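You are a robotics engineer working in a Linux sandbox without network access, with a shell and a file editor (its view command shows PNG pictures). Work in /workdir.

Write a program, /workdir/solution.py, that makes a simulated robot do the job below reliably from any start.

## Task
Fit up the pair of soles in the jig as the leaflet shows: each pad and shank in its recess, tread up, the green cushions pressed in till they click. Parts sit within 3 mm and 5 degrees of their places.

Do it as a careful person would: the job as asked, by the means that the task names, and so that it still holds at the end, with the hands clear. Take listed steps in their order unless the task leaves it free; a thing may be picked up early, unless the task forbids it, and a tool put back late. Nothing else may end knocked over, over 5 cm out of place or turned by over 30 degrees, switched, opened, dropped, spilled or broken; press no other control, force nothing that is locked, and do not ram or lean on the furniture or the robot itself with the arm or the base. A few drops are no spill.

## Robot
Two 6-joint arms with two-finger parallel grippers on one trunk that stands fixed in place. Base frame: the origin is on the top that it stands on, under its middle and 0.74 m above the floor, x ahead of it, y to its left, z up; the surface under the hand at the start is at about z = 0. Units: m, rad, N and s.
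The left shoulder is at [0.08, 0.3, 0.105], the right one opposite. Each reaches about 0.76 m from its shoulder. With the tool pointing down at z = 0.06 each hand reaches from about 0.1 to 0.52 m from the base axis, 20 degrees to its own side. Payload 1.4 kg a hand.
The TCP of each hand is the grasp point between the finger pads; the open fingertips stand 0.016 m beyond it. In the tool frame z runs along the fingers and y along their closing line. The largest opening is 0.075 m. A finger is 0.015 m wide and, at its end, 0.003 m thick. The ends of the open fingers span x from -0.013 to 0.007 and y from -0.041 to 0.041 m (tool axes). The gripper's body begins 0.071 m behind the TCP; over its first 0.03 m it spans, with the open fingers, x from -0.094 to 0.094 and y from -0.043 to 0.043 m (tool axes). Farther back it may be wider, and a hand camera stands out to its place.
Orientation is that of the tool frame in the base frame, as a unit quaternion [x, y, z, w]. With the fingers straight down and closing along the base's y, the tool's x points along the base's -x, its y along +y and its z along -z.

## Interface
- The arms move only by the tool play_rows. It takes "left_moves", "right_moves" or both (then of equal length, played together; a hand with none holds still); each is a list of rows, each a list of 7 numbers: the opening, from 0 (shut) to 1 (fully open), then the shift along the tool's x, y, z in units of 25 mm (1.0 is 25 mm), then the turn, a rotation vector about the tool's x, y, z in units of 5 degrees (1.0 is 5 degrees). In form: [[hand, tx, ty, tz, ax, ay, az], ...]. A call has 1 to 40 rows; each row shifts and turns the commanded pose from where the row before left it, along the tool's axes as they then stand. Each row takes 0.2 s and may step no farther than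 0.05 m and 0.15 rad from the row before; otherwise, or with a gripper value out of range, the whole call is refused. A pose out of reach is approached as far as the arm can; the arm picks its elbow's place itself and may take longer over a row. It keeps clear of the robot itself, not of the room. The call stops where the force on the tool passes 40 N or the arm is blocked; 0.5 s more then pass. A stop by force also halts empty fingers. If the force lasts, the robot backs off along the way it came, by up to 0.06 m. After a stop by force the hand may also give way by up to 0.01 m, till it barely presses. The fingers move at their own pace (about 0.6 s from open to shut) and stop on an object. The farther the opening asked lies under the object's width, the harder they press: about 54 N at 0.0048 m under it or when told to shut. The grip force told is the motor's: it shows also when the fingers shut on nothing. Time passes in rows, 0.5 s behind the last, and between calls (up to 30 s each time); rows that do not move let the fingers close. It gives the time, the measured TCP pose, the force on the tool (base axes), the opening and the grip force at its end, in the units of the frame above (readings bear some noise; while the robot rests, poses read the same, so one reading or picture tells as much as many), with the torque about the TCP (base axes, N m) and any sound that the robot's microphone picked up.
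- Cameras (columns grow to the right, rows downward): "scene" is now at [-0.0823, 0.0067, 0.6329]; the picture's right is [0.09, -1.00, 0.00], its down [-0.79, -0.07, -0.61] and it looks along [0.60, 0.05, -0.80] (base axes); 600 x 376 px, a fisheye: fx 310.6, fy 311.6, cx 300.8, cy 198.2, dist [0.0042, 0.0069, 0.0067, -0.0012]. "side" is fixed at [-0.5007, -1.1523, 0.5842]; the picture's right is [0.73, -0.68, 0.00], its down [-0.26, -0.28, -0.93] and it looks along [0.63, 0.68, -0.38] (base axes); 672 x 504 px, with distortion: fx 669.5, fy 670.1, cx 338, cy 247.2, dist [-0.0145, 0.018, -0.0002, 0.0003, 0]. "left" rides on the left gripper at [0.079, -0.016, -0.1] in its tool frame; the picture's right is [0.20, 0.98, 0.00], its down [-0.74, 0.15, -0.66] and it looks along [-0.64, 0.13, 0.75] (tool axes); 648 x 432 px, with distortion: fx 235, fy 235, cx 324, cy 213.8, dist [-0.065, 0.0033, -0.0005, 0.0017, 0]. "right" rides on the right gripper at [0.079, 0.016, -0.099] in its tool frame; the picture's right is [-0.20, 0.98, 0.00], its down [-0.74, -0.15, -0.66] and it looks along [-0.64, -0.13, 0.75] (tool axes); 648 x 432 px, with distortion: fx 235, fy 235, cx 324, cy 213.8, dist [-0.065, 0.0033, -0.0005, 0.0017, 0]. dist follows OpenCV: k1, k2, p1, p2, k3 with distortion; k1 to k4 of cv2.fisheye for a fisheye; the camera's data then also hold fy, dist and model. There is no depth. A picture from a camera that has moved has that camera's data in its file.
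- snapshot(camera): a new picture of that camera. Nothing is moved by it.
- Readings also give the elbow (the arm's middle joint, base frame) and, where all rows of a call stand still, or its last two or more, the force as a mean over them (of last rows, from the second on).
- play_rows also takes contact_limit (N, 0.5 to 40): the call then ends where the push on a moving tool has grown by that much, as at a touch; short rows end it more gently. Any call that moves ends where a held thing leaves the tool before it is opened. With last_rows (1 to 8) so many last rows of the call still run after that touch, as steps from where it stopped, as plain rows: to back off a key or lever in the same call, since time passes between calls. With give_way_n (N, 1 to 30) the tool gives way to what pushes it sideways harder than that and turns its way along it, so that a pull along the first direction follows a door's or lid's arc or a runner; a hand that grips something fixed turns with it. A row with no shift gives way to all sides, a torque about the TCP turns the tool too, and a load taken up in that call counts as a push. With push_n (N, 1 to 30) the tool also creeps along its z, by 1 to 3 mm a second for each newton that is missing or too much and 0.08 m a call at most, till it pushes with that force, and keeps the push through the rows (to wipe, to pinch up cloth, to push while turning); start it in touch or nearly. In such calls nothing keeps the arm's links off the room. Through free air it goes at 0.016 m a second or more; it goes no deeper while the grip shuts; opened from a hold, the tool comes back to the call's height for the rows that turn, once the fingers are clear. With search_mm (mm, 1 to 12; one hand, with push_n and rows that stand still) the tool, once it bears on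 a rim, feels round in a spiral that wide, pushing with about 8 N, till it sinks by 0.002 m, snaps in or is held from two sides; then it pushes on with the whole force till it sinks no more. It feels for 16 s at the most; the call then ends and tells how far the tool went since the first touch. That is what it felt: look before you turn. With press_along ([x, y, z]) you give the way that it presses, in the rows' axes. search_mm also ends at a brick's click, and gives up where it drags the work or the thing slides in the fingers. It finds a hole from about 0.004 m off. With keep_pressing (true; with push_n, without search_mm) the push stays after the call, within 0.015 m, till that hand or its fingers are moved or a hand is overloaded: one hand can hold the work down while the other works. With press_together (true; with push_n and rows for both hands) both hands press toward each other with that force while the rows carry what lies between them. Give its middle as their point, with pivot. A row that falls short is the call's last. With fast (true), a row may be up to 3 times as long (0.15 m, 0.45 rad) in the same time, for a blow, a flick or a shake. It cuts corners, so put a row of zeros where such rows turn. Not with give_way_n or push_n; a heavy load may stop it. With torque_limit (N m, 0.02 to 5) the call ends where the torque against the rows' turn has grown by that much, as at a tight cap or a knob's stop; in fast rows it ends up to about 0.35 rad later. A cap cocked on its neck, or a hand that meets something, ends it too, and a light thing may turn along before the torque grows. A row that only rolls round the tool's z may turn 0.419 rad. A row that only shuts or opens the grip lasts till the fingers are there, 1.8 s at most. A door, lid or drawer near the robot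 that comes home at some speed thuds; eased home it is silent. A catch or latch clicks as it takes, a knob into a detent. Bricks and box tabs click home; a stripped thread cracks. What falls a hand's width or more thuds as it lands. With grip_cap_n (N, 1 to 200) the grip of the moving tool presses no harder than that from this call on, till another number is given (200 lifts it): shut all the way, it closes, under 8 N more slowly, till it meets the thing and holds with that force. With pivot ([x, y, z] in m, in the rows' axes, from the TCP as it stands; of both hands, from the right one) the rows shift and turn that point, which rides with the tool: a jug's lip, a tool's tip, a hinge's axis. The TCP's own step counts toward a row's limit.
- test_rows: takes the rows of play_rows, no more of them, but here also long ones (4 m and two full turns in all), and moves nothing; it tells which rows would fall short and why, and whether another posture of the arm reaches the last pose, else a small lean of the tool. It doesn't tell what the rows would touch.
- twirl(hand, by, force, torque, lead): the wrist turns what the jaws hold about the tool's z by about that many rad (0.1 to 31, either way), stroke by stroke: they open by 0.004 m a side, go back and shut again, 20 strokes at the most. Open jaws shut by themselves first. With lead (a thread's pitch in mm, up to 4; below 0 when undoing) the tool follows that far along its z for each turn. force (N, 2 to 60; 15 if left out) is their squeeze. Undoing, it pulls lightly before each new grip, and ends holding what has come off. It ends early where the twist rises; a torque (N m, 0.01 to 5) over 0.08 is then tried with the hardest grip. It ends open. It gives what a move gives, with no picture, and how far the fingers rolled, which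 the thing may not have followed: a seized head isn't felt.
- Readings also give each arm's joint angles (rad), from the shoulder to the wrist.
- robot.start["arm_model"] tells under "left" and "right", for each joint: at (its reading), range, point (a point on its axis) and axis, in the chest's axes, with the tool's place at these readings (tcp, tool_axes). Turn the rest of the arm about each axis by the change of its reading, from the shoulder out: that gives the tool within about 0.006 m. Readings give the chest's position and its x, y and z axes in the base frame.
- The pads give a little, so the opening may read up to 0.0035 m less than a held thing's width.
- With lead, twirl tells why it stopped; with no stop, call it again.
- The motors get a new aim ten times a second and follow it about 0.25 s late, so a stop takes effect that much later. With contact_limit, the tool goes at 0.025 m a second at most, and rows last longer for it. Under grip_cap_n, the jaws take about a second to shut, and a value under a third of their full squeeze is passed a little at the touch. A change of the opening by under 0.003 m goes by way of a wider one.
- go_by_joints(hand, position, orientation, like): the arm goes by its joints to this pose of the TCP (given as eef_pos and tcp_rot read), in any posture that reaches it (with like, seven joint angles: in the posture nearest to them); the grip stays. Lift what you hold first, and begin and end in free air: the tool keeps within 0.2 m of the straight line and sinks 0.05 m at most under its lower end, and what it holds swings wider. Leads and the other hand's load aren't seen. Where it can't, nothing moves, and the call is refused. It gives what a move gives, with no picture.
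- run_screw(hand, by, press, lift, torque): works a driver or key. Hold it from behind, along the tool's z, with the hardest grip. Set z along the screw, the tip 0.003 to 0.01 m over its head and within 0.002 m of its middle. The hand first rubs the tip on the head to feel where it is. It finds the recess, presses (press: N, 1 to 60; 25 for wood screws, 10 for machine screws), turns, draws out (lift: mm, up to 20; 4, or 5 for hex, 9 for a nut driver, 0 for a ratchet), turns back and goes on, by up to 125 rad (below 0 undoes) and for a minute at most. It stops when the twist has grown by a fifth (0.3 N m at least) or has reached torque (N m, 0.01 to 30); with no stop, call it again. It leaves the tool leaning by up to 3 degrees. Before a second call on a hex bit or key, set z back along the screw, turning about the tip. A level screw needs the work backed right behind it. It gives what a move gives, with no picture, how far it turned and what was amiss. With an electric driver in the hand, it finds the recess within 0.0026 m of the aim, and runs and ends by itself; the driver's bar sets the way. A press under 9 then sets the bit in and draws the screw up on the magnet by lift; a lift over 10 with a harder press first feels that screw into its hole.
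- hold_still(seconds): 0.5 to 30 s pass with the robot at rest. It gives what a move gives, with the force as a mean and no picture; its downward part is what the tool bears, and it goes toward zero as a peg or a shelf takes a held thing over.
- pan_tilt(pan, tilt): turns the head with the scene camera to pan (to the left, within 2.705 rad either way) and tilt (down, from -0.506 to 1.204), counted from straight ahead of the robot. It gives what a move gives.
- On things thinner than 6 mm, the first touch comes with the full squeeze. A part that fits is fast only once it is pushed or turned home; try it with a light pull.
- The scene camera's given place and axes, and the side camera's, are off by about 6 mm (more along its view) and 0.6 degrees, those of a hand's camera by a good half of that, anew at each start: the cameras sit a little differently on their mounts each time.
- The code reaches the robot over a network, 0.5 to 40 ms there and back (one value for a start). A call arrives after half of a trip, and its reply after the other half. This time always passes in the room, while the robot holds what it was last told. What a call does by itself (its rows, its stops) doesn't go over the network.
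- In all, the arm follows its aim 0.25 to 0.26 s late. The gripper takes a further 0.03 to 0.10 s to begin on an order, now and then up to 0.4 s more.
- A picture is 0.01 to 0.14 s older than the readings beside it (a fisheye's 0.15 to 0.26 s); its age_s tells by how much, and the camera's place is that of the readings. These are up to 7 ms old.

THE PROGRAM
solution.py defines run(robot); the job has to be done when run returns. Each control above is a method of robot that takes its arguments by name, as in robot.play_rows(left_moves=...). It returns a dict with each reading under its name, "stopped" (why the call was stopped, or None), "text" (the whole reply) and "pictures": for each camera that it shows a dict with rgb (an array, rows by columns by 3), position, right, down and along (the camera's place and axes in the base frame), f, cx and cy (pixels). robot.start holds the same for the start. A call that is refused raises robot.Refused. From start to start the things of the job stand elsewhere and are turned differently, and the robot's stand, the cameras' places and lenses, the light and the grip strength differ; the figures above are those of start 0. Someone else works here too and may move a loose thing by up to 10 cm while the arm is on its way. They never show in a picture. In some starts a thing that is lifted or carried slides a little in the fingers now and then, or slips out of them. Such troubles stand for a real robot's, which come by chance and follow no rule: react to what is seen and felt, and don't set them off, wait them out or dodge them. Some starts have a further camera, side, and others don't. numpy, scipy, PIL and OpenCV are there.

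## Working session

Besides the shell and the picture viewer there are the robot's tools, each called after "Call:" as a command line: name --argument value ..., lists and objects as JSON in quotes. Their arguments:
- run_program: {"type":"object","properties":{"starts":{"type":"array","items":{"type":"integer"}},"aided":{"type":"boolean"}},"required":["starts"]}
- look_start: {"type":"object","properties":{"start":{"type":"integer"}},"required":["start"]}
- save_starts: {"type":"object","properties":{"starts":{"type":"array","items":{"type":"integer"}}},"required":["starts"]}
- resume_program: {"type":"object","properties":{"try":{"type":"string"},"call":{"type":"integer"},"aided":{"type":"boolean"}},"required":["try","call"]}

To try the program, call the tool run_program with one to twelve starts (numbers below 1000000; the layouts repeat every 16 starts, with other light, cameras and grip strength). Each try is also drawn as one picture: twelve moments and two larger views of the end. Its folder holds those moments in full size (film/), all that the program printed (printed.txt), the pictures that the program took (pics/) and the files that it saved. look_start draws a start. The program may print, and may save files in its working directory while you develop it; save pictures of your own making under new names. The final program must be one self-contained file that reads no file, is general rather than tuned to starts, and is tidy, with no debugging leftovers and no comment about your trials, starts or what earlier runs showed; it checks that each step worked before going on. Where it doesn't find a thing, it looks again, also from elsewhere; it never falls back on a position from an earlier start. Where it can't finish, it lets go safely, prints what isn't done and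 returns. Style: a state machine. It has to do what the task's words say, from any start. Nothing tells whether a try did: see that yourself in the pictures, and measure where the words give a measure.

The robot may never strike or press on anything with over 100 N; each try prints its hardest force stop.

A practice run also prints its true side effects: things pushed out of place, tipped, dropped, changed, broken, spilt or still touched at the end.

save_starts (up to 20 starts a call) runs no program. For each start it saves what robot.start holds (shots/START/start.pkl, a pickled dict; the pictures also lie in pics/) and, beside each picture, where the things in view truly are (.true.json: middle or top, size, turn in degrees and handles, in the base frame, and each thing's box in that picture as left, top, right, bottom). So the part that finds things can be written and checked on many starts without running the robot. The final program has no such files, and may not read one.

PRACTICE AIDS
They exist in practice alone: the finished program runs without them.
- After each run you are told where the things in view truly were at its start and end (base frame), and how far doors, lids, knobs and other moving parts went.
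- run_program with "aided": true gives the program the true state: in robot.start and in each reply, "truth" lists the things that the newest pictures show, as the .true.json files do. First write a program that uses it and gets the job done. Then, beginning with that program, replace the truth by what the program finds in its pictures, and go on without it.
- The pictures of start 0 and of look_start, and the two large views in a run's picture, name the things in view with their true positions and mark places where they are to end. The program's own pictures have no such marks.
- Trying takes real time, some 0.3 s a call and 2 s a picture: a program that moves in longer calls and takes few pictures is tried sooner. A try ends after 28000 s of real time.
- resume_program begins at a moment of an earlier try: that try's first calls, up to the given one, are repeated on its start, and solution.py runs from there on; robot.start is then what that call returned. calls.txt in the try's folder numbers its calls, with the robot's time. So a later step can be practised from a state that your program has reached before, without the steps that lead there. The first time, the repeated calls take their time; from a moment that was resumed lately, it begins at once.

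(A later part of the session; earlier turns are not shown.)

```bash
cd /workdir; cat src/p2_see.py
```

```text
# ---------------------------------------------------------------------------------------------------- pictures
# Colours as log(R/G), log(B/G) and a range of log brightness, in a picture balanced on the table's green.

PALETTE = {"table": (-0.38, -0.25, -0.9, 0.6), "black": (0, 0, -9, -0.75), "grey": (0, 0, -0.65, 0.1),
           "white": (0, 0, 0.25, 9), "yellow": (0.2, -0.62, -0.3, 9), "blue": (-0.2, 1.0, -9, 9),
           "orange": (0.62, -1.1, -9, 9), "red": (1.2, -0.2, -9, 9), "lime": (-0.65, -1.0, -9, 9)}
TABLE_RGB = 125 * np.exp([-0.38, 0, -0.25])
DARK = ("black", "grey")


def sample(image, uv):
    return map_coordinates(image, [uv[..., 1], uv[..., 0]], order=1, mode="nearest")


class View:
    """A picture, the place of its camera, and a mask of the pixels that show something in the way."""

    def __init__(self, picture, place=None):
        self.lens = picture
        if place is None:
            axes = np.column_stack([picture["right"], picture["down"], picture["along"]])
            place = pose(Rotation.from_matrix(axes).as_matrix(), picture["position"])
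        self.place = place
        rgb = cv2.GaussianBlur(np.asarray(picture["rgb"], np.float32), (0, 0), 0.6) + 4
        chroma = np.log(rgb[..., [0, 2]] / rgb[..., 1:2])
        green = (np.abs(chroma - PALETTE["table"][:2]).max(-1) < 0.15) & (rgb[..., 1] > 55)
        self.rgb = rgb * np.float32(TABLE_RGB / np.median(rgb[green], 0)) if green.mean() > 0.02 else rgb
        self.red, self.blue = (np.log(self.rgb[..., k] / self.rgb[..., 1]) for k in (0, 2))
        self.bright = np.log(self.rgb[..., 1] / TABLE_RGB[1])
        self.hidden = np.zeros(self.bright.shape, np.uint8)
        self.distances = {}

    def pixels(self, X):
        """Where points in the camera's frame show in the picture."""
        z = np.maximum(X[..., 2], 1e-4)
        x, y, k = X[..., 0] / z, X[..., 1] / z, self.lens["dist"]
        r2 = x * x + y * y
        if self.lens["model"] == "fisheye":
            r = np.sqrt(r2) + 1e-12
            t = np.arctan(r)
            scale = t * np.polyval([k[3], k[2], k[1], k[0], 1], t * t) / r
            x, y = x * scale, y * scale
        else:
            r2 = np.minimum(r2, 6.0)
            scale = 1 + r2 * (k[0] + r2 * (k[1] + r2 * k[4]))
            x, y = (x * scale + 2 * k[2] * x * y + k[3] * (r2 + 2 * x * x),
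                    y * scale + 2 * k[3] * x * y + k[2] * (r2 + 2 * y * y))
        uv = np.stack([self.lens["f"] * x + self.lens["cx"], self.lens["fy"] * y + self.lens["cy"]], -1) - 0.5
        return np.where(X[..., 2:] > 0.01, np.clip(uv, -3000, 3000), -3000.0)

    def project(self, X):
        return self.pixels(apply(inv(self.place), X))

    def shows(self, uv):
        rows, columns = self.hidden.shape
        u, v = np.clip(uv[..., 0], 0, columns - 1), np.clip(uv[..., 1], 0, rows - 1)
        inside = (u > 3) & (u < columns - 4) & (v > 3) & (v < rows - 4)
        return inside & (self.hidden[np.int32(v + 0.5), np.int32(u + 0.5)] == 0)

    def hide(self, X, margin):
        """Masks the convex hull of points in the room, with a margin in pixels."""
        X = apply(inv(self.place), X.reshape(-1, 3))
        X = X[X[:, 2] > 0.012]
        if len(X) > 2:
            hull = cv2.convexHull(np.int32(self.pixels(X) + 0.5))
            cv2.fillConvexPoly(self.hidden, hull, 1)
            cv2.polylines(self.hidden, [hull], True, 1, int(2 * margin))

    def hide_hand(self, tool, width, margin):
        for side in (-1, 1):
            corners = apply(tool, finger_corners(width, side))
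            for k in range(len(corners) - 1):
                self.hide(corners[k:k + 2], margin)
        for y in np.arange(-0.07, 0.06, 0.02):
            body = itertools.product((-0.03, 0.014), (y, y + 0.02), (-0.061, -0.15))
            self.hide(apply(tool, np.array(list(body))), margin + 3)

    def colour_distance(self, names):
        for name in set(names) - set(self.distances):
            red, blue, low, high = PALETTE[name]
            if name == "table":
                near = np.float32((np.hypot(self.red - red, self.blue - blue) < 0.25) & (self.bright > -0.5))
                weight = cv2.blur(near, (41, 41)) + 0.02
                red, blue = ((cv2.blur(near * plane, (41, 41)) + 0.02 * usual) / weight
                             for plane, usual in ((self.red, red), (self.blue, blue)))
            shade = 0.6 * (self.bright - np.clip(self.bright, low, high))
            self.distances[name] = np.sqrt((self.red - red) ** 2 + (self.blue - blue) ** 2 + shade ** 2)
        return np.min([self.distances[name] for name in names], 0)

    def likeness(self, names, rivals=None):
        """For each pixel, from -1 to 1: how much nearer its colour is to the named ones than to their rivals."""
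        own = self.colour_distance(names)
        other = self.colour_distance([name for name in rivals or PALETTE if name not in names])
        return np.float32((other - own) / (other + own + 1e-6))

    def part_field(self, kind, rivals=("table",)):
        """A picture that is 1 on a kind of part and -1 on what it lies on."""
        if COLOUR[kind] in DARK:
            field = np.maximum(self.likeness(DARK, rivals), np.float32(-0.8 - self.bright))
        else:
            field = self.likeness([COLOUR[kind]], rivals)
        return cv2.GaussianBlur(sharpened(field), (0, 0), 0.6)

    def from_above(self, field, grid):
        """A field of this picture on a grid of points in the room; 0 where the picture does not show them."""
        uv = self.project(grid)
        values = cv2.remap(field, np.float32(uv[..., 0]), np.float32(uv[..., 1]), cv2.INTER_LINEAR)
        return np.where(self.shows(uv), values, 0).astype(np.float32)

    def edges(self, field, M, reach, X, N):
        """The steepest fall of a field along the normals N of points X, on a thing at M in the camera's frame."""
        uv = self.pixels(apply(M, X))
        tangent = self.pixels(apply(M, X + 1e-4 * np.cross(UP, N))) - uv
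        normal = tangent[:, ::-1] * [1, -1] / (norm(tangent)[:, None] + 1e-12)
        normal *= np.sign(np.sum(normal * (self.pixels(apply(M, X + 1e-4 * N)) - uv), 1))[:, None]
        offsets = np.arange(-reach - 1.5, reach + 1.51, 0.5)
        profile = sample(field, uv[:, None] + offsets[None, :, None] * normal[:, None])
        fall = profile[:, :-4] - profile[:, 4:]
        k, i = np.argmax(fall[:, 1:-1], 1) + 1, np.arange(len(X))
        before, peak, after = fall[i, k - 1], fall[i, k], fall[i, k + 1]
        shift = offsets[k + 2] + 0.25 * (before - after) / np.minimum(before - 2 * peak + after, -1e-6)
        is_peak = (peak >= before) & (peak >= after)
        found = uv + np.where(is_peak, shift, 0)[:, None] * normal
        return found, normal, np.where(is_peak, peak, 0), self.shows(uv) & self.shows(found)


class Fit:
    """The pose of a thing whose edges were matched in a view, moving it only in the ways that `freedom` allows."""

    def __init__(self, view, field, T, edges, reaches, freedom, contrast):
        freedom = np.asarray(freedom, float)
        free = np.eye(6)[freedom > 0]
        M, moved = inv(view.place) @ T, np.zeros(len(free))
        self.support, self.seen, self.information = 0.0, 0.0, np.zeros((6, 6))
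        for reach in reaches:
            X, N = edges(inv(M)[:3, 3]) if callable(edges) else edges
            found, normal, strength, shown = view.edges(field, M, reach, X, N)
            used = shown & (strength > contrast)
            self.seen = shown.mean()
            if used.sum() < 12:
                self.support = 0.0
                break
            X, found, normal = X[used], found[used], normal[used]
            for _ in range(2):
                miss, J = jacobian(lambda v: np.sum((view.pixels(apply(M @ step(v @ free), X)) - found) * normal, 1),
                                   len(free))
                weight = 1 / (1 + (miss / max(0.5, reach / 4)) ** 2)
                H, prior = J.T @ (J * weight[:, None]), np.diag(freedom[freedom > 0] ** -2.0)
                change = -np.linalg.solve(H + prior, J.T @ (weight * miss) + prior @ moved)
                M, moved = M @ step(change @ free), moved + change
            self.support = np.sum(1 / (1 + (miss + J @ change) ** 2)) / shown.sum()
            self.information = free.T @ H @ free
        self.pose = view.place @ M


ON_PLANE = (0.05, 0.05, 0, 0, 0, 1.0)
IN_SPACE = (0.02, 0.02, 0.02, 0.1, 0.1, 0.1)


class Grid:
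    """Evenly spaced points over a rectangle of the table; rows run along x and columns along y."""

    def __init__(self, low, high, spacing):
        self.low, self.spacing = np.array(low, float), spacing
        self.xy = np.stack(np.meshgrid(*(np.arange(a, b, spacing) for a, b in zip(low, high)), indexing="ij"), -1)

    def at(self, z):
        return np.dstack([self.xy, np.full(self.xy.shape[:2], z)])

    def stencil(self, layers, radius, yaw):
        """A template of filled outlines, each with its value, turned by yaw; its weights sum to 1."""
        half = int(radius / self.spacing) + 1
        image = np.zeros((2 * half + 1,) * 2, np.float32)
        for points, value in layers:
            corners = (points @ rz(yaw)[:2, :2].T)[:, ::-1] / self.spacing + half
            cv2.fillPoly(image, [np.int32(corners * 16)], value, shift=4)
        return image / np.abs(image).sum()

    def match(self, fields, layers, radius, yaws):
        """The best score and pose of templates on fields seen from above."""
        best = (-1.0, None)
        for yaw in yaws:
            score = sum(cv2.filter2D(field, -1, self.stencil(layer, radius, yaw), borderType=cv2.BORDER_CONSTANT)
                        for field, layer in zip(fields, layers)) / len(fields)
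            k = np.unravel_index(np.argmax(score), score.shape)
            if score[k] > best[0]:
                best = (float(score[k]), flat(*self.xy[k], 0, yaw))
        return best


def box(half, grow=0.0):
    return np.array([[-1, -1], [1, -1], [1, 1], [-1, 1]]) * (np.asarray(half) + grow)


def sharpened(field):
    return np.clip(3 * field, -1, 1)


def spot_jig(view, grid):
    plate = view.from_above(sharpened(view.likeness(DARK)), grid.at(JIG_TOP))
    shade = view.from_above(view.bright, grid.at(JIG_TOP))
    on_plate = np.float32(plate > 0)
    mean = cv2.blur(shade * on_plate, (21, 21)) / (cv2.blur(on_plate, (21, 21)) + 1e-3)
    relief = np.clip(10 * (shade - mean), -1, 1) * on_plate
    pockets = [(SHAPES["midsole", m].recess + [m * POCKET_X, 0], -1) for m in (1, -1)]
    layers = [[(box(JIG_HALF, 0.025), -1), (box(JIG_HALF), 1)], [(box(JIG_HALF), 1)] + pockets]
    return grid.match([plate, relief], layers, 0.24, np.radians(np.arange(0, 360, 4)))


def spot_midsole(view, mirror, z=0.0):
    """The best match for one midsole among the patches of its recesses' yellow: its score and pose."""
    pale, yellow = (sharpened(view.likeness(names)) for names in (["white", "yellow"], ["yellow"]))
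    rim, height = SHAPES["midsole", mirror].outline, z + MIDSOLE_HEIGHT - 0.002
    recesses = [(SHAPES[kind, mirror].recess + SHAPES[kind, mirror].seat[:2, 3], 1) for kind in PARTS]
    layers = [[(rim.grown(0.02), -1), (rim.grown(0.008), 0), (rim.points, 1)], [(rim.points, -1)] + recesses]

    def match(middle, half, spacing, yaws):
        grid = Grid(middle - half, middle + half, spacing)
        return grid.match([view.from_above(field, grid.at(height)) for field in (pale, yellow)], layers, 0.16, yaws)

    table = Grid((0, -0.95), (0.7, 0.85), 0.004)
    patches = cv2.morphologyEx(np.uint8(view.from_above(yellow, table.at(height)) > 0), cv2.MORPH_OPEN, np.ones((3, 3)))
    count, labels, stats, _ = cv2.connectedComponentsWithStats(cv2.dilate(patches, np.ones((7, 7))))
    best = (0.0, np.eye(4))
    for k in 1 + np.argsort(-stats[1:, 4])[:4]:
        if stats[k, 4] * table.spacing ** 2 > 0.005:
            _, T = match(table.xy[labels == k].mean(0), 0.22, 0.006, np.radians(np.arange(0, 360, 6)))
            found = match(T[:2, 3], 0.17, 0.003, heading(T) + np.radians(np.arange(-4, 5, 1)))
            best = max(best, found, key=lambda pair: pair[0])
    return best[0], raised(best[1], z)


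def spot_parts(view, grid, z=0.005):
    """Patches of a part's colour and size that lie on the table's green, as (kind, x and y) pairs."""
    points = grid.at(z)
    table = view.from_above(view.likeness(["table"]), points)
    shade = view.from_above(view.bright, points)
    spots = []
    for kind in ("cushion", "toe pad", "inner pad", "outer pad", "shank"):
        field = view.likeness(DARK if kind == "shank" else [COLOUR[kind]])
        mask = cv2.morphologyEx(np.uint8(view.from_above(field, points) > 0), cv2.MORPH_OPEN, np.ones((3, 3)))
        count, labels, stats, _ = cv2.connectedComponentsWithStats(mask)
        for k in range(1, count):
            if not 3e-4 < stats[k, 4] * grid.spacing ** 2 < 5e-3 or max(stats[k, 2:4]) * grid.spacing > 0.11:
                continue
            patch = np.uint8(labels == k)
            near, far = (cv2.dilate(patch, np.ones((2 * int(d / grid.spacing) + 1,) * 2)) for d in (0.008, 0.02))
            ring = table[far > near]
            if np.sum(ring > 0) > 0.55 * np.sum(ring != 0) > 0.15 * len(ring):
                around = np.median(shade[(far > near) & (table > 0)])
                black = kind == "shank" and np.percentile(shade[patch > 0], 70) - around < -0.55
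                spots.append(("heel pad" if black else kind, grid.xy[patch > 0].mean(0)))
    return spots


def spot_leaflet(view, jig):
    """The pose of the middle of the leaflet's front foot, with y leading away from the jig; None if not seen."""
    grid = Grid((-0.45, JIG_HALF[1] + 0.012), (0.45, JIG_HALF[1] + 0.16), 0.003)
    paper = view.from_above(view.likeness(DARK + ("white",)), apply(jig, grid.at(0.0))) > 0
    paper = cv2.morphologyEx(np.uint8(paper), cv2.MORPH_CLOSE, np.ones((7, 7)))
    paper = cv2.morphologyEx(paper, cv2.MORPH_OPEN, np.ones((25, 13)))
    count, labels, stats, _ = cv2.connectedComponentsWithStats(paper)
    if count < 2:
        return None
    sheet = labels == 1 + np.argmax(stats[1:, 4])
    rows = np.flatnonzero(sheet.any(1))
    foot = grid.xy[rows, np.argmax(sheet[rows], 1)]
    foot = foot[foot[:, 1] < np.percentile(foot[:, 1], 50) + 0.025]
    if np.ptp(foot[:, 0]) < LEAFLET_HALF:
        return None
    slope, offset = np.polyfit(foot[:, 0], foot[:, 1], 1)
    middle = (foot[:, 0].min() + foot[:, 0].max()) / 2
    return jig @ flat(middle, offset + slope * middle, 0, np.arctan(slope))


def fit_midsole(view, mirror, T, reaches, freedom, recesses=PARTS):
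    return Fit(view, view.rgb.min(-1), T, midsole_edges(mirror, recesses), reaches, freedom, 10)


def fit_part(view, shape, T, reaches, freedom, rivals=("table",)):
    return Fit(view, view.part_field(shape.kind, rivals), T, shape.silhouette, reaches, freedom, 0.3)


def identify_part(view, kind, xy, z=0.0):
    """The best fitting shape and fit for a patch, over all turns and both mirror images."""
    field = view.part_field(kind)
    shapes = [SHAPES[kind, mirror] for mirror in ((1, -1) if kind in HANDED else (1,))]
    yaws = [0.0] if kind == "cushion" else np.radians(np.arange(0, 360, 24))
    reach = max(3, int(0.006 * view.lens["f"] / norm(view.place[:3, 3] - [*xy, z])))
    fits = [(shape, Fit(view, field, flat(*xy, z, yaw), shape.silhouette, (reach, reach, 3), ON_PLANE, 0.3))
            for shape in shapes for yaw in yaws]
    fits.sort(key=lambda pair: -pair[1].support)
    fits = [(shape, Fit(view, field, fit.pose, shape.silhouette, (3, 2), ON_PLANE, 0.3)) for shape, fit in fits[:6]]
    return max(fits, key=lambda pair: pair[1].support)
```

```bash
cd /workdir; cat src/p3_arm.py
```

```text
# ---------------------------------------------------------------------------------------------------- the room

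# Points that bound the gripper's body and its camera, in the tool's frame.
BODY = np.array([[x, s * y, z] for s in (-1, 1) for x, y, z in [
    (-0.094, 0.043, -0.071), (-0.04, 0.052, -0.068), (0.012, 0.052, -0.065), (0.098, 0.035, -0.086),
    (0.113, 0.035, -0.103), (0.08, 0.035, -0.135), (-0.094, 0.04, -0.13), (-0.085, 0.035, -0.2)]])
WALL_X, TRAVEL_HEIGHT = 0.755, 0.06


class Setback(Exception):
    """A step did not work; the state machine decides how to go on."""


def hand_points(width):
    return np.vstack([finger_corners(width, side)[[0, 3, 4]].reshape(-1, 3) for side in (-1, 1)] + [BODY])


class Room:
    """The things that stand too tall to be passed over."""

    def __init__(self):
        self.jig = None
        self.leaflet = None

    def clearance(self, X):
        """How far the nearest of some points is from the wall, the leaflet, the head's mast and the arms' bases."""
        gaps = [WALL_X - X[:, 0], norm(X[:, :2]) - np.where(X[:, 2] < 0.08, 0.055, 0.04)]
        gaps += [np.maximum(norm(X[:, :2] - base[:2]) - 0.045, X[:, 2] - 0.15) for base in BASE.values()]
        if self.leaflet is not None:
            x, y, z = apply(inv(self.leaflet), X).T
            gaps.append(np.max([np.abs(x) - LEAFLET_HALF - 0.01, LEAFLET_LEAN * z - y, z - 0.27], 0))
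        return np.min(gaps)


# ------------------------------------------------------------------------------------------------------ an arm
# What parts an arm's readings from its true pose: joint offsets, the seats of its base and of its camera, sag under
# load and backlash. These are the usual values and their spreads; Calibration finds the actual ones.

OFFSET, FOOT, SEAT, SAG, LASH = (slice(k, k + 6) for k in range(0, 30, 6))
MODEL_USUAL = np.r_[np.zeros(10), -0.012, np.zeros(7),
                    0, 0.0008, 0.0014, 0.007, 0.011, 0, 0.0034, 0.0012, 0.0007, 0.0008, 0.002, 0.002]
MODEL_SPREAD = np.r_[0.015, 0.015, 0.015, 0.06, 0.045, 0.045, 0.02, 0.02, 0.02, 0.008, 0.012, 0,
                     0.003, 0.003, 0.006, 0.006, 0.006, 0.006,
                     0, 0.0005, 0.0006, 0.004, 0.005, 0, 0.0007, 0.0003, 0.0003, 0.0005, 0.0008, 0.0008]
JOINT_NOISE = 0.001
HOME = np.array([0, 0.44, 1.29, 1.42, 0, 0])


class Arm:
    """Moves one arm to true poses, making up for its reading errors and its joints' friction."""

    def __init__(self, robot, hand, room):
        self.robot, self.hand, self.room = robot, hand, room
        self.model = MODEL_USUAL.copy()
        self.friction = np.array([0.0055, 0.0075, 0.016, 0.013, 0.015, 0.016])
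        self.u, self.side = None, np.zeros(6)
        self.read(robot.start)
        self.aim = self.u.copy()
        self.opening = float(np.clip(self.width / FULL_OPENING, 0, 1))
        self.load = np.zeros((0, 3))

    # What the readings mean.

    def read(self, reply):
        s, q = SIDE[self.hand], reply[self.hand + "_joint angles"]
        u = np.array([-s * q[0], q[1], q[3], q[4], s * (q[5] - np.pi / 2), -s * q[6]])
        miss, J = jacobian(lambda d: forward(self.hand, u + d)[:3, 3] - reply[self.hand + "_eef_pos"], 6)
        u -= J.T @ np.linalg.solve(J @ J.T + 0.03 * np.eye(3), miss)
        if self.u is not None:
            lash, lag = np.maximum(self.model[LASH], 0.0005), self.aim - u
            pushed = (np.abs(u - self.u) > 0.02) & (np.abs(lag) > 0.003)
            self.side = np.where(pushed, np.sign(lag), np.clip(self.side + (u - self.u) / lash, -1, 1))
        self.u, self.width, self.reply = u, reply[self.hand + "_gripper_width"], reply

    def joints(self, u, side, model):
        return u + model[OFFSET] + model[SAG] * gravity_torques(self.hand, u) - model[LASH] * side

    def foot(self, model=None):
        """The motion that takes the arm from where it is read to stand to where it stands."""
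        T = step((self.model if model is None else model)[FOOT])
        T[:3, 3] += BASE[self.hand] - T[:3, :3] @ BASE[self.hand]
        return T

    def tool_at(self, q, model=None):
        return self.foot(model) @ forward(self.hand, q)

    def camera_on(self, tool, model=None):
        return tool @ CAMERA_MOUNT[self.hand] @ step((self.model if model is None else model)[SEAT])

    @property
    def q(self):
        """The true joint angles."""
        return self.joints(self.u, self.side, self.model)

    @property
    def tool(self):
        return self.tool_at(self.q)

    def reading_for(self, q, side=0.0):
        return 2 * q - self.joints(q, side, self.model)

    def solve(self, T):
        """True joint angles for a true tool pose; None where the arm cannot take it."""
        q = inverse(self.hand, inv(self.foot()) @ T)
        return q if q is not None and within_limits(q - self.model[OFFSET]) else None

    def look(self, margin=4):
        tool = self.tool
        view = View(self.robot.snapshot(camera=self.hand)["pictures"][self.hand], self.camera_on(tool))
        view.hide_hand(tool, self.width, margin)
        keep(self, view)  #DEV
        return view

    # Where it may go.

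    def points(self, T, width=None):
        return apply(T, np.vstack([hand_points(self.opening * FULL_OPENING if width is None else width), self.load]))

    def clearance(self, q, width=None):
        """The least distance of the hand and its load from tall things and from the arm's own upper link."""
        X = self.points(self.tool_at(q), width)
        shoulder, elbow = apply(self.foot(), np.array(links(self.hand, q)[:2]))
        along = np.clip((X - shoulder) @ (elbow - shoulder) / UPPER_ARM ** 2, 0, 1)
        return min(self.room.clearance(X), norm(X - shoulder - along[:, None] * (elbow - shoulder)).min() - 0.035)

    def lowest(self, q):
        return self.points(self.tool_at(q))[:, 2].min()

    def lifted(self, q, height):
        """Joint angles near q with which nothing of the hand hangs lower than a height."""
        q = q.copy()
        for _ in range(6):
            short = height - self.lowest(q)
            if short < 0.001:
                break
            higher = inverse(self.hand, raised(forward(self.hand, q), short))
            q = q - [0, short / 0.5, 0, 0, 0, 0] if higher is None else higher
            q = np.clip(q, JOINT_MIN + self.model[OFFSET], JOINT_MAX + self.model[OFFSET])
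        return q

    def leg(self, a, b, height):
        count = int(np.abs(b - a).max() / 0.08) + 1
        return [self.lifted(a + (b - a) * k / count, height) for k in range(1, count)] + [b]

    def route(self, goal, height=TRAVEL_HEIGHT):
        """A path of joint angles to a goal that keeps clear of the room; None if there is none."""
        start = self.q
        height = min(height, self.lowest(goal))
        margin = min(0.02, self.clearance(start) - 0.003, self.clearance(goal) - 0.003)
        middle = (start + goal) / 2

        def drawn_in(q, roll):
            return self.lifted(np.array([q[0], 0.45, 1.85, 1.0, 0, roll]), height)

        for stops in ([], [drawn_in(middle, middle[5])], [drawn_in(start, start[5]), drawn_in(goal, goal[5])],
                      [drawn_in(start, start[5]), drawn_in(middle, 0), drawn_in(goal, goal[5])]):
            corners = [start] + stops + [goal]
            path = [q for a, b in zip(corners, corners[1:]) for q in self.leg(a, b, height)]
            if all(self.clearance(q) > margin for q in path):
                return path
        return None

    # Moving.

    def drag(self, q, direction):
        """How far the aim has to lead the joints for them to move in a direction."""
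        load = np.abs(gravity_torques(self.hand, q))
        return direction * (self.friction + [0, 0.0017 * load[1], 0, 0, 0, 0]) - load * [0, 0.0003, 0.0008, 0.005, 0, 0]

    def rows(self, aims, openings=None):
        """Rows that take the commanded pose through a list of aims, split where a step would be too long."""
        rows, last = [], self.aim
        for aim, opening in zip(aims, openings or [self.opening] * len(aims)):
            count = 1
            while True:
                poses = [forward(self.hand, last + (aim - last) * k / count) for k in range(count + 1)]
                steps = [gap(A, B) for A, B in zip(poses, poses[1:])]
                if all(norm(s[:3]) < 0.048 and norm(s[3:]) < 0.145 for s in steps):
                    break
                count += 1
            rows += [[float(opening), *map(float, s[:3] / 0.025), *map(float, s[3:] / np.radians(5))] for s in steps]
            last = aim
        return rows

    def play(self, aims, openings=None):
        aims = [np.clip(aim, JOINT_MIN - 0.04, JOINT_MAX + 0.04) for aim in aims]
        rows = self.rows(aims, openings)
        before = (self.hand, TAG[0], self.u, self.aim, aims[-4:], len(aims))  #DEV
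        self.aim, self.opening = aims[-1], rows[-1][0]
        for k in range(0, len(rows), 40):
            reply = self.robot.play_rows(**{self.hand + "_moves": rows[k:k + 40]})
            note(self, reply)  #DEV
            if reply["stopped"]:
                self.take_over(reply)
                raise Setback(f"the {self.hand} arm was stopped: {reply['stopped']}")
        if "out of reach" in reply["text"]:
            self.take_over(reply)
            return reply
        self.read(reply)
        record(before + (self.u, reply[self.hand + "_ft_force"]))  #DEV
        return reply

    def take_over(self, reply):
        """Makes the present pose the commanded one, which a stop leaves unknown."""
        self.read(reply)
        self.aim = self.u.copy()
        pose_now = {"position": reply[self.hand + "_eef_pos"], "orientation": reply[self.hand + "_tcp_rot"]}
        log("take over", pose_now)  #DEV
        self.read(self.robot.go_by_joints(hand=self.hand, like=reply[self.hand + "_joint angles"], **pose_now))

    def aims_along(self, path):
        aims, last, direction = [], self.q, self.side
        for q in path:
            direction = np.where(np.abs(q - last) > 0.0005, np.sign(q - last), direction)
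            aims.append(self.reading_for(q, direction) + self.drag(q, direction))
            last = q
        return aims

    def follow(self, path):
        """Runs along a path of true joint angles, slowing toward its end."""
        before = path[-2] if len(path) > 1 else self.q
        if np.abs(path[-1] - before).max() > 0.03:
            path = path[:-1] + [before + (path[-1] - before) * k for k in (0.6, 0.9, 1.0)]
        return self.play(self.aims_along(path))

    def travel(self, goal, height=TRAVEL_HEIGHT):
        if self.lowest(self.q) < height - 0.015:
            self.follow(self.leg(self.q, self.lifted(self.q, height), 0.0))
        path = self.route(goal, height)
        if path is None:
            raise Setback(f"no free path for the {self.hand} arm")
        self.follow(path)

    def line(self, T, pace=0.015):
        """True joint angles along the straight way to a pose."""
        start = self.tool
        way = gap(start, T)
        count = int(max(norm(way[:3]) / pace, norm(way[3:]) / 0.08)) + 1
        path = [self.solve(start @ step(way * k / count)) for k in range(1, count + 1)]
        if path[-1] is None:
            raise Setback(f"a pose is out of the {self.hand} arm's reach")
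        return [q for q in path if q is not None]

    def glide(self, T, pace=0.015):
        return self.follow(self.line(T, pace))

    def settle(self, T, across=0.001, height=0.0007, turn=0.006, tries=6):
        """Brings the tool to a pose by short corrections; tells whether it came within the tolerances."""
        goal = self.solve(T)
        if goal is None:
            raise Setback(f"a pose is out of the {self.hand} arm's reach")
        scale = np.array([across, across, height, 0.012, 0.012, turn])
        extra = np.zeros((2, 6))
        for attempt in range(tries + 1):
            q, axes = self.q, np.kron(np.eye(2), T[:3, :3]) / scale[:, None]
            miss, J = jacobian(lambda d: axes @ gap(T, self.tool_at(q + d)), 6)
            log("   settle", (miss * scale * 1e3).round(1))  #DEV
            if np.abs(miss).max() < 1 or attempt == tries:
                return bool(np.abs(miss).max() < 1)
            change = self.fewest_joints(miss, J)
            way = np.sign(change)
            slack = way * np.where(way > 0, extra[0], extra[1])
            moving = self.reading_for(q + change, way) + self.drag(q, way) + slack
            resting = self.u + np.clip(self.aim - self.u, self.drag(q, -0.6), self.drag(q, 0.6))
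            self.play([np.where(way != 0, moving, resting)])
            short = (q + change - self.q) * way
            STEPS.append((q, change, self.q - q, self.aim - self.u, self.drag(q, way), slack))  #DEV
            extra += [way > 0, way < 0] * np.clip(np.where(short > 0.8 * np.abs(change), short + 0.001, short), -0.004, 0.004)

    @staticmethod
    def fewest_joints(miss, J):
        """The joint changes that best remove an error, given that each joint that moves also errs a little."""
        def outcome(chosen):
            change = np.zeros(6)
            change[chosen] = -np.linalg.lstsq(J[:, chosen], miss, rcond=None)[0]
            return np.sum((miss + J @ change) ** 2) + 0.0012 ** 2 * np.sum(J[:, chosen] ** 2), change
        choices = [list(c) for n in range(1, 7) for c in itertools.combinations(range(6), n)]
        return min(map(outcome, choices), key=lambda pair: pair[0])[1]

    def grip(self, width):
        return self.play([self.aim], [float(np.clip(width / FULL_OPENING, 0, 1))])

    def rest(self, yaw=0.9):
        self.travel(np.array([yaw * SIDE[self.hand], -0.15, 1.6, 1.2, 0, 0]), 0.1)


# ------------------------------------------------------------------------------------------------- calibration

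class Calibration:
    """A Kalman filter over both arms' models and the jig's place, fed with the hand cameras' views of the jig."""

    def __init__(self, arms, room):
        self.arms, self.room = arms, room
        self.slots = {hand: np.r_[30 * k:30 * k + 30, 60:63] for k, hand in enumerate(arms)}
        self.state = np.r_[MODEL_USUAL, MODEL_USUAL, room.jig[:2, 3], heading(room.jig)]
        self.covariance = np.diag(np.r_[MODEL_SPREAD, MODEL_SPREAD, 0.02, 0.02, 0.04] ** 2)
        self.random = np.random.default_rng(0)
        for arm in arms.values():
            self.update(arm, lambda x, arm=arm: (arm.tool_at(arm.joints(HOME, 0, x), x)
                                                 - forward(arm.hand, HOME))[:3, 3], np.eye(3) * 0.004 ** 2)

    def update(self, arm, miss, noise):
        """Takes in a measurement: `miss` of the arm's part of the state is zero but for noise."""
        slot, state = self.slots[arm.hand], self.state
        for _ in range(3):
            value, J = jacobian(lambda d: miss(state[slot] + d), 33)
            H = np.zeros((len(value), 63))
            H[:, slot] = J
            spread = H @ self.covariance @ H.T + noise
            surprise = value + H @ (self.state - state)
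            gain = self.covariance @ H.T @ np.linalg.inv(spread)
            state = self.state - gain @ surprise
        log("   surprise %.1f" % (surprise @ np.linalg.solve(spread, surprise)))  #DEV
        if surprise @ np.linalg.solve(spread, surprise) > 80:
            return False
        self.state, self.covariance = state, self.covariance - gain @ spread @ gain.T
        for hand, each in self.arms.items():
            each.model = state[self.slots[hand]][:30]
        self.room.jig = flat(state[60], state[61], 0, state[62])
        return True

    @staticmethod
    def jig_in_camera(arm, u, side, x):
        return inv(arm.camera_on(arm.tool_at(arm.joints(u, side, x), x), x)) @ flat(x[30], x[31], 0, x[32])

    def sensitivity(self, arm, u, side):
        x = self.state[self.slots[arm.hand]]
        M = self.jig_in_camera(arm, u, side, x)
        return jacobian(lambda d: gap(M, self.jig_in_camera(arm, u, side, x + d)), 33)[1]

    def doubt(self, arm):
        slot = self.slots[arm.hand]
        return self.covariance[np.ix_(slot, slot)]

    def search(self, view, spread):
        """The jig's pose in a view, among random poses around the expected one, drawn ever closer to the best."""
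        rim, inward = (a[::3] for a in pocket_edges())
        border = Outline(box(JIG_HALF), 0.015)
        pale, dark = rim - 0.005 * inward, rim + 0.007 * inward
        inside, outside = (at_height(border.grown(d), JIG_TOP) for d in (-0.007, 0.012))
        shade = cv2.GaussianBlur(view.bright, (0, 0), 1.5)
        plate = cv2.GaussianBlur(sharpened(view.likeness(DARK)), (0, 0), 2.5)

        def contrast(field, Ms, high, low, scale):
            a, b = (view.pixels(X @ Ms[:, :3, :3].transpose(0, 2, 1) + Ms[:, None, :3, 3]) for X in (high, low))
            steps = np.clip((sample(field, a) - sample(field, b)) / scale, -1, 1)
            return np.mean(steps * (view.shows(a) & view.shows(b)), 1)

        M, mean = inv(view.place) @ self.room.jig, np.zeros(6)
        for count in (1500, 600, 400, 400, 400):
            draws = self.random.multivariate_normal(mean, spread, count, check_valid="ignore")
            Ms = np.array([M @ step(d) for d in draws])
            score = contrast(shade, Ms, pale, dark, 0.2) + 0.5 * contrast(plate, Ms, inside, outside, 2.0)
            best = draws[np.argsort(score)[-20:]]
            mean, spread = best.mean(0), np.cov(best.T) + 0.1 * spread
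        return view.place @ M @ step(mean)

    def observe(self, arm):
        """Takes a picture of the jig and learns from it; tells whether that worked."""
        view, u, side = arm.look(8), arm.u, arm.side
        J = self.sensitivity(arm, u, side)
        jitter = JOINT_NOISE ** 2 * J[:, OFFSET] @ J[:, OFFSET].T
        spread = J @ self.doubt(arm) @ J.T + jitter
        guess = self.search(view, 2 * spread) if np.trace(spread[:3, :3]) > 0.002 ** 2 else self.room.jig
        fit = Fit(view, view.rgb[..., 0], guess, pocket_edges(), (7, 5, 3, 2, 2), IN_SPACE, 4)
        log("   jig fit", round(fit.support, 2), round(fit.seen, 2), (gap(self.room.jig, fit.pose) * 1e3).round(1))  #DEV
        if fit.support < 0.6 or fit.seen < 0.2:
            return False
        M = inv(view.place) @ fit.pose
        noise = np.linalg.inv(fit.information + np.eye(6)) + jitter + np.diag([2e-4] * 3 + [7e-4] * 3) ** 2
        return self.update(arm, lambda x: gap(M, self.jig_in_camera(arm, u, side, x)), noise)

    def viewpoints(self, arm, count=120):
        """Random postures from which the hand camera sees most of the jig's pockets."""
        rim, found = pocket_edges()[0][::8], []
        for _ in range(40000):
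            draw = self.random.uniform
            place = BASE[arm.hand] * [1, 1, 0] + rz(draw(-1.5, 1.5)) @ [draw(0.15, 0.58), 0, draw(0.07, 0.2)]
            if norm(place - self.room.jig[:3, 3]) > 0.42:
                continue
            T = pose(rotmat([*self.random.normal(0, 0.35, 2), 0]) @ rz(draw(-np.pi, np.pi)) @ DOWN, place)
            x, y, z = apply(inv(arm.camera_on(T)) @ self.room.jig, rim).T
            in_sight = (np.abs(x) < 1.3 * z) & (y > -0.85 * z) & (y < np.where(np.abs(x) < 0.6 * z, 0.0, 0.5) * z)
            q = arm.solve(T) if in_sight.mean() > 0.6 else None
            if q is not None and arm.clearance(q) > 0.04 and arm.lowest(q) > 0.06:
                found.append(q)
                if len(found) == count:
                    break
        return found

    def interest(self, arm):
        """Weights on the state whose product with its covariance is the mean square error of work on the table."""
        x, rows = self.state[self.slots[arm.hand]], []
        for yaw, (shoulder, elbow), roll in itertools.product((-0.7, 0.3), ((0.3, 2.3), (1.0, 1.1)), (-1.5, 0, 1.5)):
            u = np.array([yaw * SIDE[arm.hand], shoulder, elbow, np.pi - shoulder - elbow, 0, roll])
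            T = arm.tool_at(arm.joints(u, 0, x), x)
            J = jacobian(lambda d: gap(T, arm.tool_at(arm.joints(u, 0, x + d), x + d)), 33)[1]
            rows.append(J[2:5] * [[1], [0.1], [0.1]])
        rows.append(np.eye(33)[12:14])
        rows = np.vstack(rows)
        return rows.T @ rows / 12

    def calibrate(self, arm, views=12):
        """Visits the viewpoints that tell most, until the arm is known well enough."""
        postures, interest = self.viewpoints(arm), self.interest(arm)
        Js = [self.sensitivity(arm, q, 0) for q in postures]
        learnt = 0
        for _ in range(2 * views):
            doubt = self.doubt(arm)
            log("  doubt %.2f mm" % (1e3 * np.sqrt(np.trace(interest @ doubt))))  #DEV
            if learnt >= views or not postures:
                break
            height = 0.06 if learnt > 1 else 0.1

            def worth(k):
                J = Js[k]
                noise = JOINT_NOISE ** 2 * J[:, OFFSET] @ J[:, OFFSET].T + np.diag([4e-4] * 3 + [2e-3] * 3) ** 2
                gain = np.trace(interest @ doubt @ J.T @ np.linalg.solve(J @ doubt @ J.T + noise, J @ doubt))
                return gain * (arm.lowest(postures[k]) > height) / (3 + np.abs(postures[k] - arm.q).max())

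            best = max(range(len(postures)), key=worth)
            Js.pop(best)
            path = arm.route(postures.pop(best), height + 0.01)
            if path is not None:
                arm.follow(path)
                learnt += self.observe(arm)
        return learnt >= views // 2
```

```bash
cd /workdir; cat src/p4_plan.py src/p5_job.py
```

```text
# ---------------------------------------------------------------------------------------------------- planning

class Thing:
    """A loose item. Its shape is None until a close look has told how it lies."""

    def __init__(self, kind, T, shape=None):
        self.kind, self.pose, self.shape = kind, T, shape

    @property
    def xy(self):
        return self.pose[:2, 3]

    @property
    def top(self):
        return self.pose[2, 3] + SHAPES[self.kind, 1].height

    def footprint(self):
        if self.shape is None:
            angles = np.arange(16) * np.pi / 8
            return self.xy + (SHAPES[self.kind, 1].radius + 0.005) * np.column_stack([np.cos(angles), np.sin(angles)])
        return apply(self.pose, at_height(self.shape.outline.points, 0))[:, :2]


class Relief:
    """A map of how high things stand on the table."""

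    def __init__(self, room, arms, things):
        self.room, self.low, self.spacing = room, np.array([-0.2, -1.1]), 0.002
        self.heights = np.zeros((550, 1100), np.float32)
        areas = [(apply(room.jig, at_height(box(JIG_HALF), 0))[:, :2], JIG_TOP)]
        areas += [(apply(arm.foot(), BASE[arm.hand])[:2] + box((0.04, 0.105)), 0.02) for arm in arms.values()]
        areas += [(thing.footprint(), thing.top) for thing in things]
        for points, height in sorted(areas, key=lambda area: area[1]):
            cv2.fillPoly(self.heights, [np.int32(16 * (points - self.low)[:, ::-1] / self.spacing)], height, shift=4)
        self.padded = cv2.dilate(self.heights, np.ones((3, 3)))
        self.distances = cv2.distanceTransform(np.uint8(self.heights == 0), cv2.DIST_L2, 5) * self.spacing

    def cells(self, X):
        index = np.int32((X[..., :2] - self.low) / self.spacing + 0.5)
        return np.clip(index[..., 0], 0, 549), np.clip(index[..., 1], 0, 1099)

    def headroom(self, X):
        return np.min(X[:, 2] - self.padded[self.cells(X)])

    def space(self, X):
        """How far points are from anything else on the table and from the ends of the working area."""
        sideways = 0.6 - np.abs(X[:, 1] - self.room.jig[1, 3])
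        return min(self.distances[self.cells(X)].min(), self.room.clearance(X), sideways.min(), X[:, 0].min())


class Grasp:
    """One way for an arm to hold an item: the tool's pose in the item's frame."""

    def __init__(self, arm, shape, grip, flip, tilt):
        point, angle, self.width = grip
        self.arm, self.shape, self.tilt = arm, shape, tilt
        R = rz(angle - np.pi / 2 + flip) @ ry(tilt) @ DOWN
        rim = FINGER_RIM @ R.T
        height = 0.0125 if shape.kind == "midsole" else 0.0035
        touching = rim[rim[:, 2] - rim[:, 2].min() < shape.height - height]
        middle = (touching.min(0) + touching.max(0)) / 2
        self.tool = pose(R, np.array([*point, height]) - [*middle[:2], rim[:, 2].min()])
        self.opening = min(self.width + 0.02, FULL_OPENING)

    def strain(self, T, relief=None):
        """How awkward the grasp is with the item at a pose; infinite where it cannot be done."""
        arm, tool = self.arm, T @ self.tool
        q = arm.solve(tool)
        if q is None or arm.solve(hover(tool, 0.035)) is None:
            return np.inf
        slack = np.minimum(q - arm.model[OFFSET] - JOINT_MIN, JOINT_MAX + arm.model[OFFSET] - q).min()
        body = apply(tool, BODY)[:, 2].min() - max(T[2, 3], 0.0)
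        if slack < 0.05 or body < 0.035 or arm.clearance(q, self.opening) < 0.01:
            return np.inf
        if relief is not None:
            fingers = np.vstack([finger_corners(w, side)[:4].reshape(-1, 3) for side in (-1, 1)
                                 for w in (self.width + 0.01, self.opening + 0.004)])
            if relief.headroom(apply(tool, np.vstack([fingers, BODY]))) < 0.0005:
                return np.inf
        return 0.02 / slack + 0.1 * abs(q[5]) + max(0.0, 1.0 - q[2])


def hover(tool, height):
    """A tool pose drawn back by a height, partly along the fingers."""
    way = UP - tool[:3, 2]
    return pose(tool[:3, :3], tool[:3, 3] + height * way / way[2])


def grasps(arms, shape):
    """All grasps of an item, the plainest first."""
    tilts = np.radians([0, -10, 10, -20, 20, -30, 30, -40])
    return [Grasp(arm, shape, grip, flip, tilt) for tilt in tilts for grip in shape.grips
            for arm in arms.values() for flip in (0, np.pi)]


def plan_move(arms, thing, place, relief):
    """A grasp and a pose to take a thing to: its place if one grasp will do, else a free spot on the way."""
    shape = thing.shape
    every = grasps(arms, shape)
    at_start = {g: g.strain(thing.pose, relief) + 2 * abs(g.tilt) for g in every}
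    at_place = {g: g.strain(place) + 2 * abs(g.tilt) for g in every if abs(g.tilt) < 0.4}
    direct = min(at_place, key=lambda g: at_start[g] + at_place[g])
    if np.isfinite(at_start[direct] + at_place[direct]):
        return direct, place
    first = sorted((g for g in every if np.isfinite(at_start[g])), key=at_start.get)[:6]
    second = sorted((g for g in at_place if np.isfinite(at_place[g])), key=at_place.get)[:4]
    if not first:
        return None, None
    rim = at_height(np.vstack([shape.outline.points[::4], 0.5 * shape.outline.points[::8]]), 0)
    spots = [flat(x, y, 0, yaw) for x in np.arange(0.12, 0.52, 0.02) for y in np.arange(-0.7, 0.71, 0.02)
             if relief.space(np.array([[x, y, 0]])) > 0.04 for yaw in np.radians(np.arange(0, 360, 20))]
    spots.sort(key=lambda T: norm(T[:2, 3] - thing.xy) + norm(T[:2, 3] - place[:2, 3]))
    options = []
    for T in spots:
        space = relief.space(apply(T, rim))
        if space < 0.018:
            continue
        onward = min((g.strain(T, relief) + at_place[g] for g in second), default=np.inf)
        if np.isfinite(onward):
            cost, grasp = min(((g.strain(T, relief) + at_start[g], g) for g in first), key=lambda pair: pair[0])
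            if np.isfinite(cost):
                options.append((cost + onward + 0.01 / space, grasp, T))
        if len(options) == 60:
            break
    return min(options, key=lambda option: option[0])[1:] if options else (None, None)


def viewpoint(arms, target, height=0.075, skip=0):
    """An arm and joint angles with which its camera has a close, clear view of a point."""
    options = []
    for arm in arms.values():
        out = target[:2] - BASE[arm.hand][:2]
        bearing = np.arctan2(out[1], out[0])
        for tilt, back, roll in itertools.product((0, 0.25, 0.5, -0.25, -0.5), (0, 0.04, 0.08, 0.13, -0.04, -0.08),
                                                  (0, 0.8, -0.8, 1.6, -1.6)):
            T = pose(rz(bearing) @ ry(-tilt) @ rz(roll) @ DOWN, target + rz(bearing) @ [-back, 0, height])
            x, y, z = apply(inv(arm.camera_on(T)), target)
            if not (abs(x) < 0.8 * z and -0.6 * z < y < -0.2 * z + 0.1 * abs(x)):
                continue
            q = arm.solve(T)
            if q is not None and arm.clearance(q, FULL_OPENING) > 0.02 and arm.lowest(q) > 0.05:
                eye = arm.camera_on(T)[:3, 3] - target
                options.append((10 * norm(eye) + 2 * norm(eye[:2]) / eye[2] + 0.2 * abs(roll) + norm(out), arm, q))
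    options.sort(key=lambda option: option[0])
    return options[min(skip, len(options) - 1)][1:] if options else (None, None)


# ----------------------------------------------------------------------------------------------------- the job

TABLE = Grid((-0.01, -0.95), (0.76, 0.85), 0.003)
ON_SOLE = ("white", "yellow")
NEARLY_ON_PLANE = (0.005, 0.005, 0.001, 0.002, 0.002, 0.02)


class Job:
    def __init__(self, robot):
        self.robot, self.room = robot, Room()
        self.arms = {hand: Arm(robot, hand, self.room) for hand in SIDE}
        self.head_seat = np.eye(4)
        self.loose, self.seated = [], {}
        self.thing = self.arm = self.grasp = self.target = self.held = None

    # Looking.

    def head_view(self, pan):
        self.robot.pan_tilt(pan=float(pan), tilt=0.98)
        self.robot.hold_still(seconds=0.5)
        view = View(self.robot.snapshot(camera="scene")["pictures"]["scene"])
        view.place = view.place @ self.head_seat
        keep(None, view)  #DEV
        return view

    def hide_arms(self, view):
        cube = 0.035 * np.array(list(itertools.product((-1, 1), repeat=3)))
        for arm in self.arms.values():
            foot = apply(arm.foot(), BASE[arm.hand]) * [1, 1, 0]
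            joints = np.vstack([foot + 0.035 * UP, apply(arm.foot(), np.array(links(arm.hand, arm.q)[:4]))])
            for a, b in zip(joints, joints[1:]):
                view.hide(np.vstack([a + cube, b + cube]), 2)
            view.hide(arm.points(arm.tool), 4)
            view.hide(foot + at_height(box((0.038, 0.102)), 0.01), 1)

    def park(self):
        for arm in self.arms.values():
            arm.rest(1.9)

    def spot_things(self, views):
        """The loose things in the head camera's views."""
        things = []
        for view in views:
            self.hide_arms(view)
            for kind, xy in spot_parts(view, TABLE):
                if abs(xy[1] - self.room.jig[1, 3]) < 0.66 and all(norm(xy - t.xy) > 0.025 for t in things):
                    things.append(Thing(kind, flat(*xy)))
        for mirror in (1, -1):
            if ("midsole", mirror) not in self.seated:
                score, T = max((spot_midsole(view, mirror) for view in views), key=lambda pair: pair[0])
                if score > 0.5:
                    things.append(Thing("midsole", T, SHAPES["midsole", mirror]))
        log("things", [(t.kind, *t.xy.round(3).tolist()) for t in things])  #DEV
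        return things

    def prepare(self):
        self.park()
        views = [self.head_view(pan) for pan in (0.55, 0.0, -0.55)]
        score, self.room.jig = spot_jig(views[1], Grid((0.1, -0.6), (0.64, 0.6), 0.006))
        self.room.leaflet = spot_leaflet(views[1], self.room.jig)
        seen_at = self.room.jig
        calibration = Calibration(self.arms, self.room)
        for arm in self.arms.values():
            arm.rest(0.3)
            calibration.calibrate(arm)
            arm.rest(1.9)
        view = views[1]
        fit = Fit(view, view.rgb[..., 0], seen_at, pocket_edges(), (4, 3, 2, 2), (0.01, 0.01, 0.006, 0.003, 0.003, 0.03), 4)
        self.head_seat = inv(view.place) @ self.room.jig @ inv(fit.pose) @ view.place
        log("head", fit.support, (gap(np.eye(4), self.head_seat) * 1e3).round(1))  #DEV
        for view in views:
            view.place = view.place @ self.head_seat
        self.room.leaflet = spot_leaflet(views[1], self.room.jig)
        self.loose = self.spot_things(views)

    def relief(self):
        others = [t for t in self.loose + list(self.seated.values()) if t is not self.thing]
        return Relief(self.room, self.arms, others)

    def use(self, arm):
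        """Makes an arm the working one, with the other out of its way."""
        for other in self.arms.values():
            if other is not arm and other.q[0] * SIDE[other.hand] < 0.8:
                other.rest()
        self.arm = arm

    def refit(self, view, thing, reaches, freedom=ON_PLANE):
        if thing.kind == "midsole":
            return fit_midsole(view, thing.shape.mirror, thing.pose, reaches, freedom)
        return fit_part(view, thing.shape, thing.pose, reaches, freedom)

    def recognise(self, view, thing):
        """Finds a thing near where it is thought to lie, and notes its shape and pose; tells whether it was there."""
        if thing.shape is not None:
            fit = self.refit(view, thing, (8, 6, 4, 2, 2))
            log("   refit", thing.kind, round(fit.support, 2), round(fit.seen, 2), (gap(thing.pose, fit.pose) * 1e3).round(1))  #DEV
            if fit.support > 0.65 and fit.seen > 0.4:
                thing.pose = fit.pose
                return True
        if thing.kind == "midsole":
            score, T = spot_midsole(view, thing.shape.mirror)
            fit = fit_midsole(view, thing.shape.mirror, T, (8, 6, 4, 2, 2), ON_PLANE)
            fits = [(thing.shape, fit)]
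        else:
            spots = [xy for kind, xy in spot_parts(view, Grid(thing.xy - 0.16, thing.xy + 0.16, 0.0015))
                     if kind == thing.kind or {COLOUR[kind], COLOUR[thing.kind]} == set(DARK)]
            others = [t for t in self.loose if t is not thing]
            spots = [xy for xy in spots if all(norm(xy - t.xy) > min(0.025, norm(xy - thing.xy)) for t in others)]
            spots.sort(key=lambda xy: norm(xy - thing.xy))
            fits = (identify_part(view, thing.kind, xy) for xy in spots[:3])
        for shape, fit in fits:
            log("   found", shape.name, round(fit.support, 2), round(fit.seen, 2), fit.pose[:3, 3], np.degrees(heading(fit.pose)).round(1))  #DEV
            if fit.support > 0.6 and fit.seen > 0.5:
                thing.shape, thing.pose = shape, fit.pose
                return True
        return False

    def place_of(self, shape):
        base = self.room.jig if shape.kind == "midsole" else self.seated["midsole", shape.mirror].pose
        return base @ shape.seat

    # The states.

    def find(self):
        thing = self.thing
        arm, q = viewpoint(self.arms, np.array([*thing.xy, thing.top]), 0.14 if thing.kind == "midsole" else 0.075)
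        self.use(arm)
        arm.opening = 1.0
        arm.travel(q)
        view = arm.look()
        if not self.recognise(view, thing):
            raise Setback(f"no {thing.kind} where it was seen")
        for other in self.loose:
            if other.shape is None and norm(other.xy - thing.xy) < 0.12:
                self.recognise(view, other)
        return "plan"

    def plan(self):
        thing = self.thing
        if thing.kind not in HANDED:
            free = [SHAPES[thing.kind, m] for m in (1, -1) if (thing.kind, m) not in self.seated]
            thing.shape = min(free, key=lambda shape: norm(self.place_of(shape)[:2, 3] - thing.xy))
        place = self.place_of(thing.shape)
        if thing.kind == "cushion":
            place = place @ flat(0, 0, 0, 0)
        self.grasp, self.target = plan_move(self.arms, thing, place, self.relief())
        self.final = self.target is place
        log("plan", thing.shape.name, self.grasp and (self.grasp.arm.hand, np.degrees(self.grasp.tilt).round(), self.final, self.target[:2, 3]))  #DEV
        return "fetch" if self.grasp is None else "pick"

    def pick(self):
        thing, grasp, arm = self.thing, self.grasp, self.grasp.arm
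        self.use(arm)
        arm.opening = grasp.opening / FULL_OPENING
        planned = thing.pose
        above = arm.solve(hover(planned @ grasp.tool, 0.035))
        arm.travel(arm.lifted(above, TRAVEL_HEIGHT))
        arm.follow(arm.leg(arm.q, above, 0.0))
        if not self.recognise(arm.look(), thing):
            return "find"
        moved = gap(planned, thing.pose)
        if norm(moved[:3]) > 0.012 or norm(moved[3:]) > 0.1:
            return "plan"
        T = thing.pose @ grasp.tool
        arm.follow(arm.line(hover(T, 0.015)) + [arm.solve(hover(T, d)) for d in (0.008, 0.003, 0.001)])
        arm.settle(T, across=0.002, turn=0.015)
        arm.grip(0.0)
        log("   width %.1f of %.1f" % (arm.width * 1e3, grasp.width * 1e3), (gap(T, arm.tool) * 1e3).round(1))  #DEV
        if abs(arm.width - grasp.width + 0.0015) > 0.005:
            raise Setback(f"the {thing.kind} is not in the fingers")
        fit = self.refit(arm.look(), thing, (6, 4, 2, 2))
        log("   gripped", round(fit.support, 2), round(fit.seen, 2), (gap(thing.pose, fit.pose) * 1e3).round(1))  #DEV
        self.held = inv(arm.tool) @ fit.pose
        arm.load = apply(self.held, thing.shape.hull())
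        arm.glide(hover(arm.tool, 0.03))
        return "place" if self.final else "set_down"

    def carry_to(self, T):
        arm = self.arm
        above = arm.solve(T @ inv(self.held))
        arm.travel(arm.lifted(above, TRAVEL_HEIGHT))
        arm.follow(arm.leg(arm.q, above, 0.0))

    def let_go(self, extra=0.008):
        arm = self.arm
        arm.grip(arm.width + extra)
        arm.load, self.held = np.zeros((0, 3)), None
        arm.glide(hover(arm.tool, 0.03))

    def set_down(self):
        arm, thing = self.arm, self.thing
        self.carry_to(raised(self.target, 0.02))
        arm.glide(raised(self.target, -0.002) @ inv(self.held), 0.008)
        T = arm.tool @ self.held
        thing.pose = flat(*T[:2, 3], 0, heading(T))
        self.let_go(0.016)
        return "find"



    def sight(self):
        """Looks at the held item and its place in one picture, and notes where both are."""
        arm, shape = self.arm, self.thing.shape
        view, T = arm.look(), arm.tool @ self.held
        if shape.kind == "midsole":
            fit = fit_midsole(view, shape.mirror, T, (5, 3, 2, 2), ON_PLANE)
        else:
            fit = fit_part(view, shape, T, (5, 3, 2, 2), ON_PLANE, ON_SOLE)
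        log("   held", round(fit.support, 2), round(fit.seen, 2), (gap(T, fit.pose) * 1e3).round(1))  #DEV
        if fit.support > 0.5:
            self.held = inv(arm.tool) @ fit.pose
        view.hide(apply(arm.tool @ self.held, shape.hull()), 4)
        base = self.fit_base(view, shape, self.target @ inv(shape.seat))
        log("   base", round(base.support, 2), round(base.seen, 2), (gap(self.target, base.pose @ shape.seat) * 1e3).round(1))  #DEV
        if base.support > 0.5:
            self.target = base.pose @ shape.seat
        miss = gap(self.target, arm.tool @ self.held)
        log("   MISS", (miss * 1e3).round(1))  #DEV
        return miss

    def fit_base(self, view, shape, T):
        """The fit of what an item goes into: the jig or a midsole."""
        for other in self.seated.values():
            if other.kind != "midsole" or shape.kind == "midsole":
                view.hide(apply(other.pose, other.shape.hull()), 3)
        if shape.kind == "midsole":
            return Fit(view, view.rgb[..., 0], T, pocket_edges(), (6, 4, 2, 2), NEARLY_ON_PLANE, 4)
        empty = [kind for kind in PARTS if (kind, shape.mirror) not in self.seated]
        return fit_midsole(view, shape.mirror, T, (6, 4, 2, 2), NEARLY_ON_PLANE, empty)
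```

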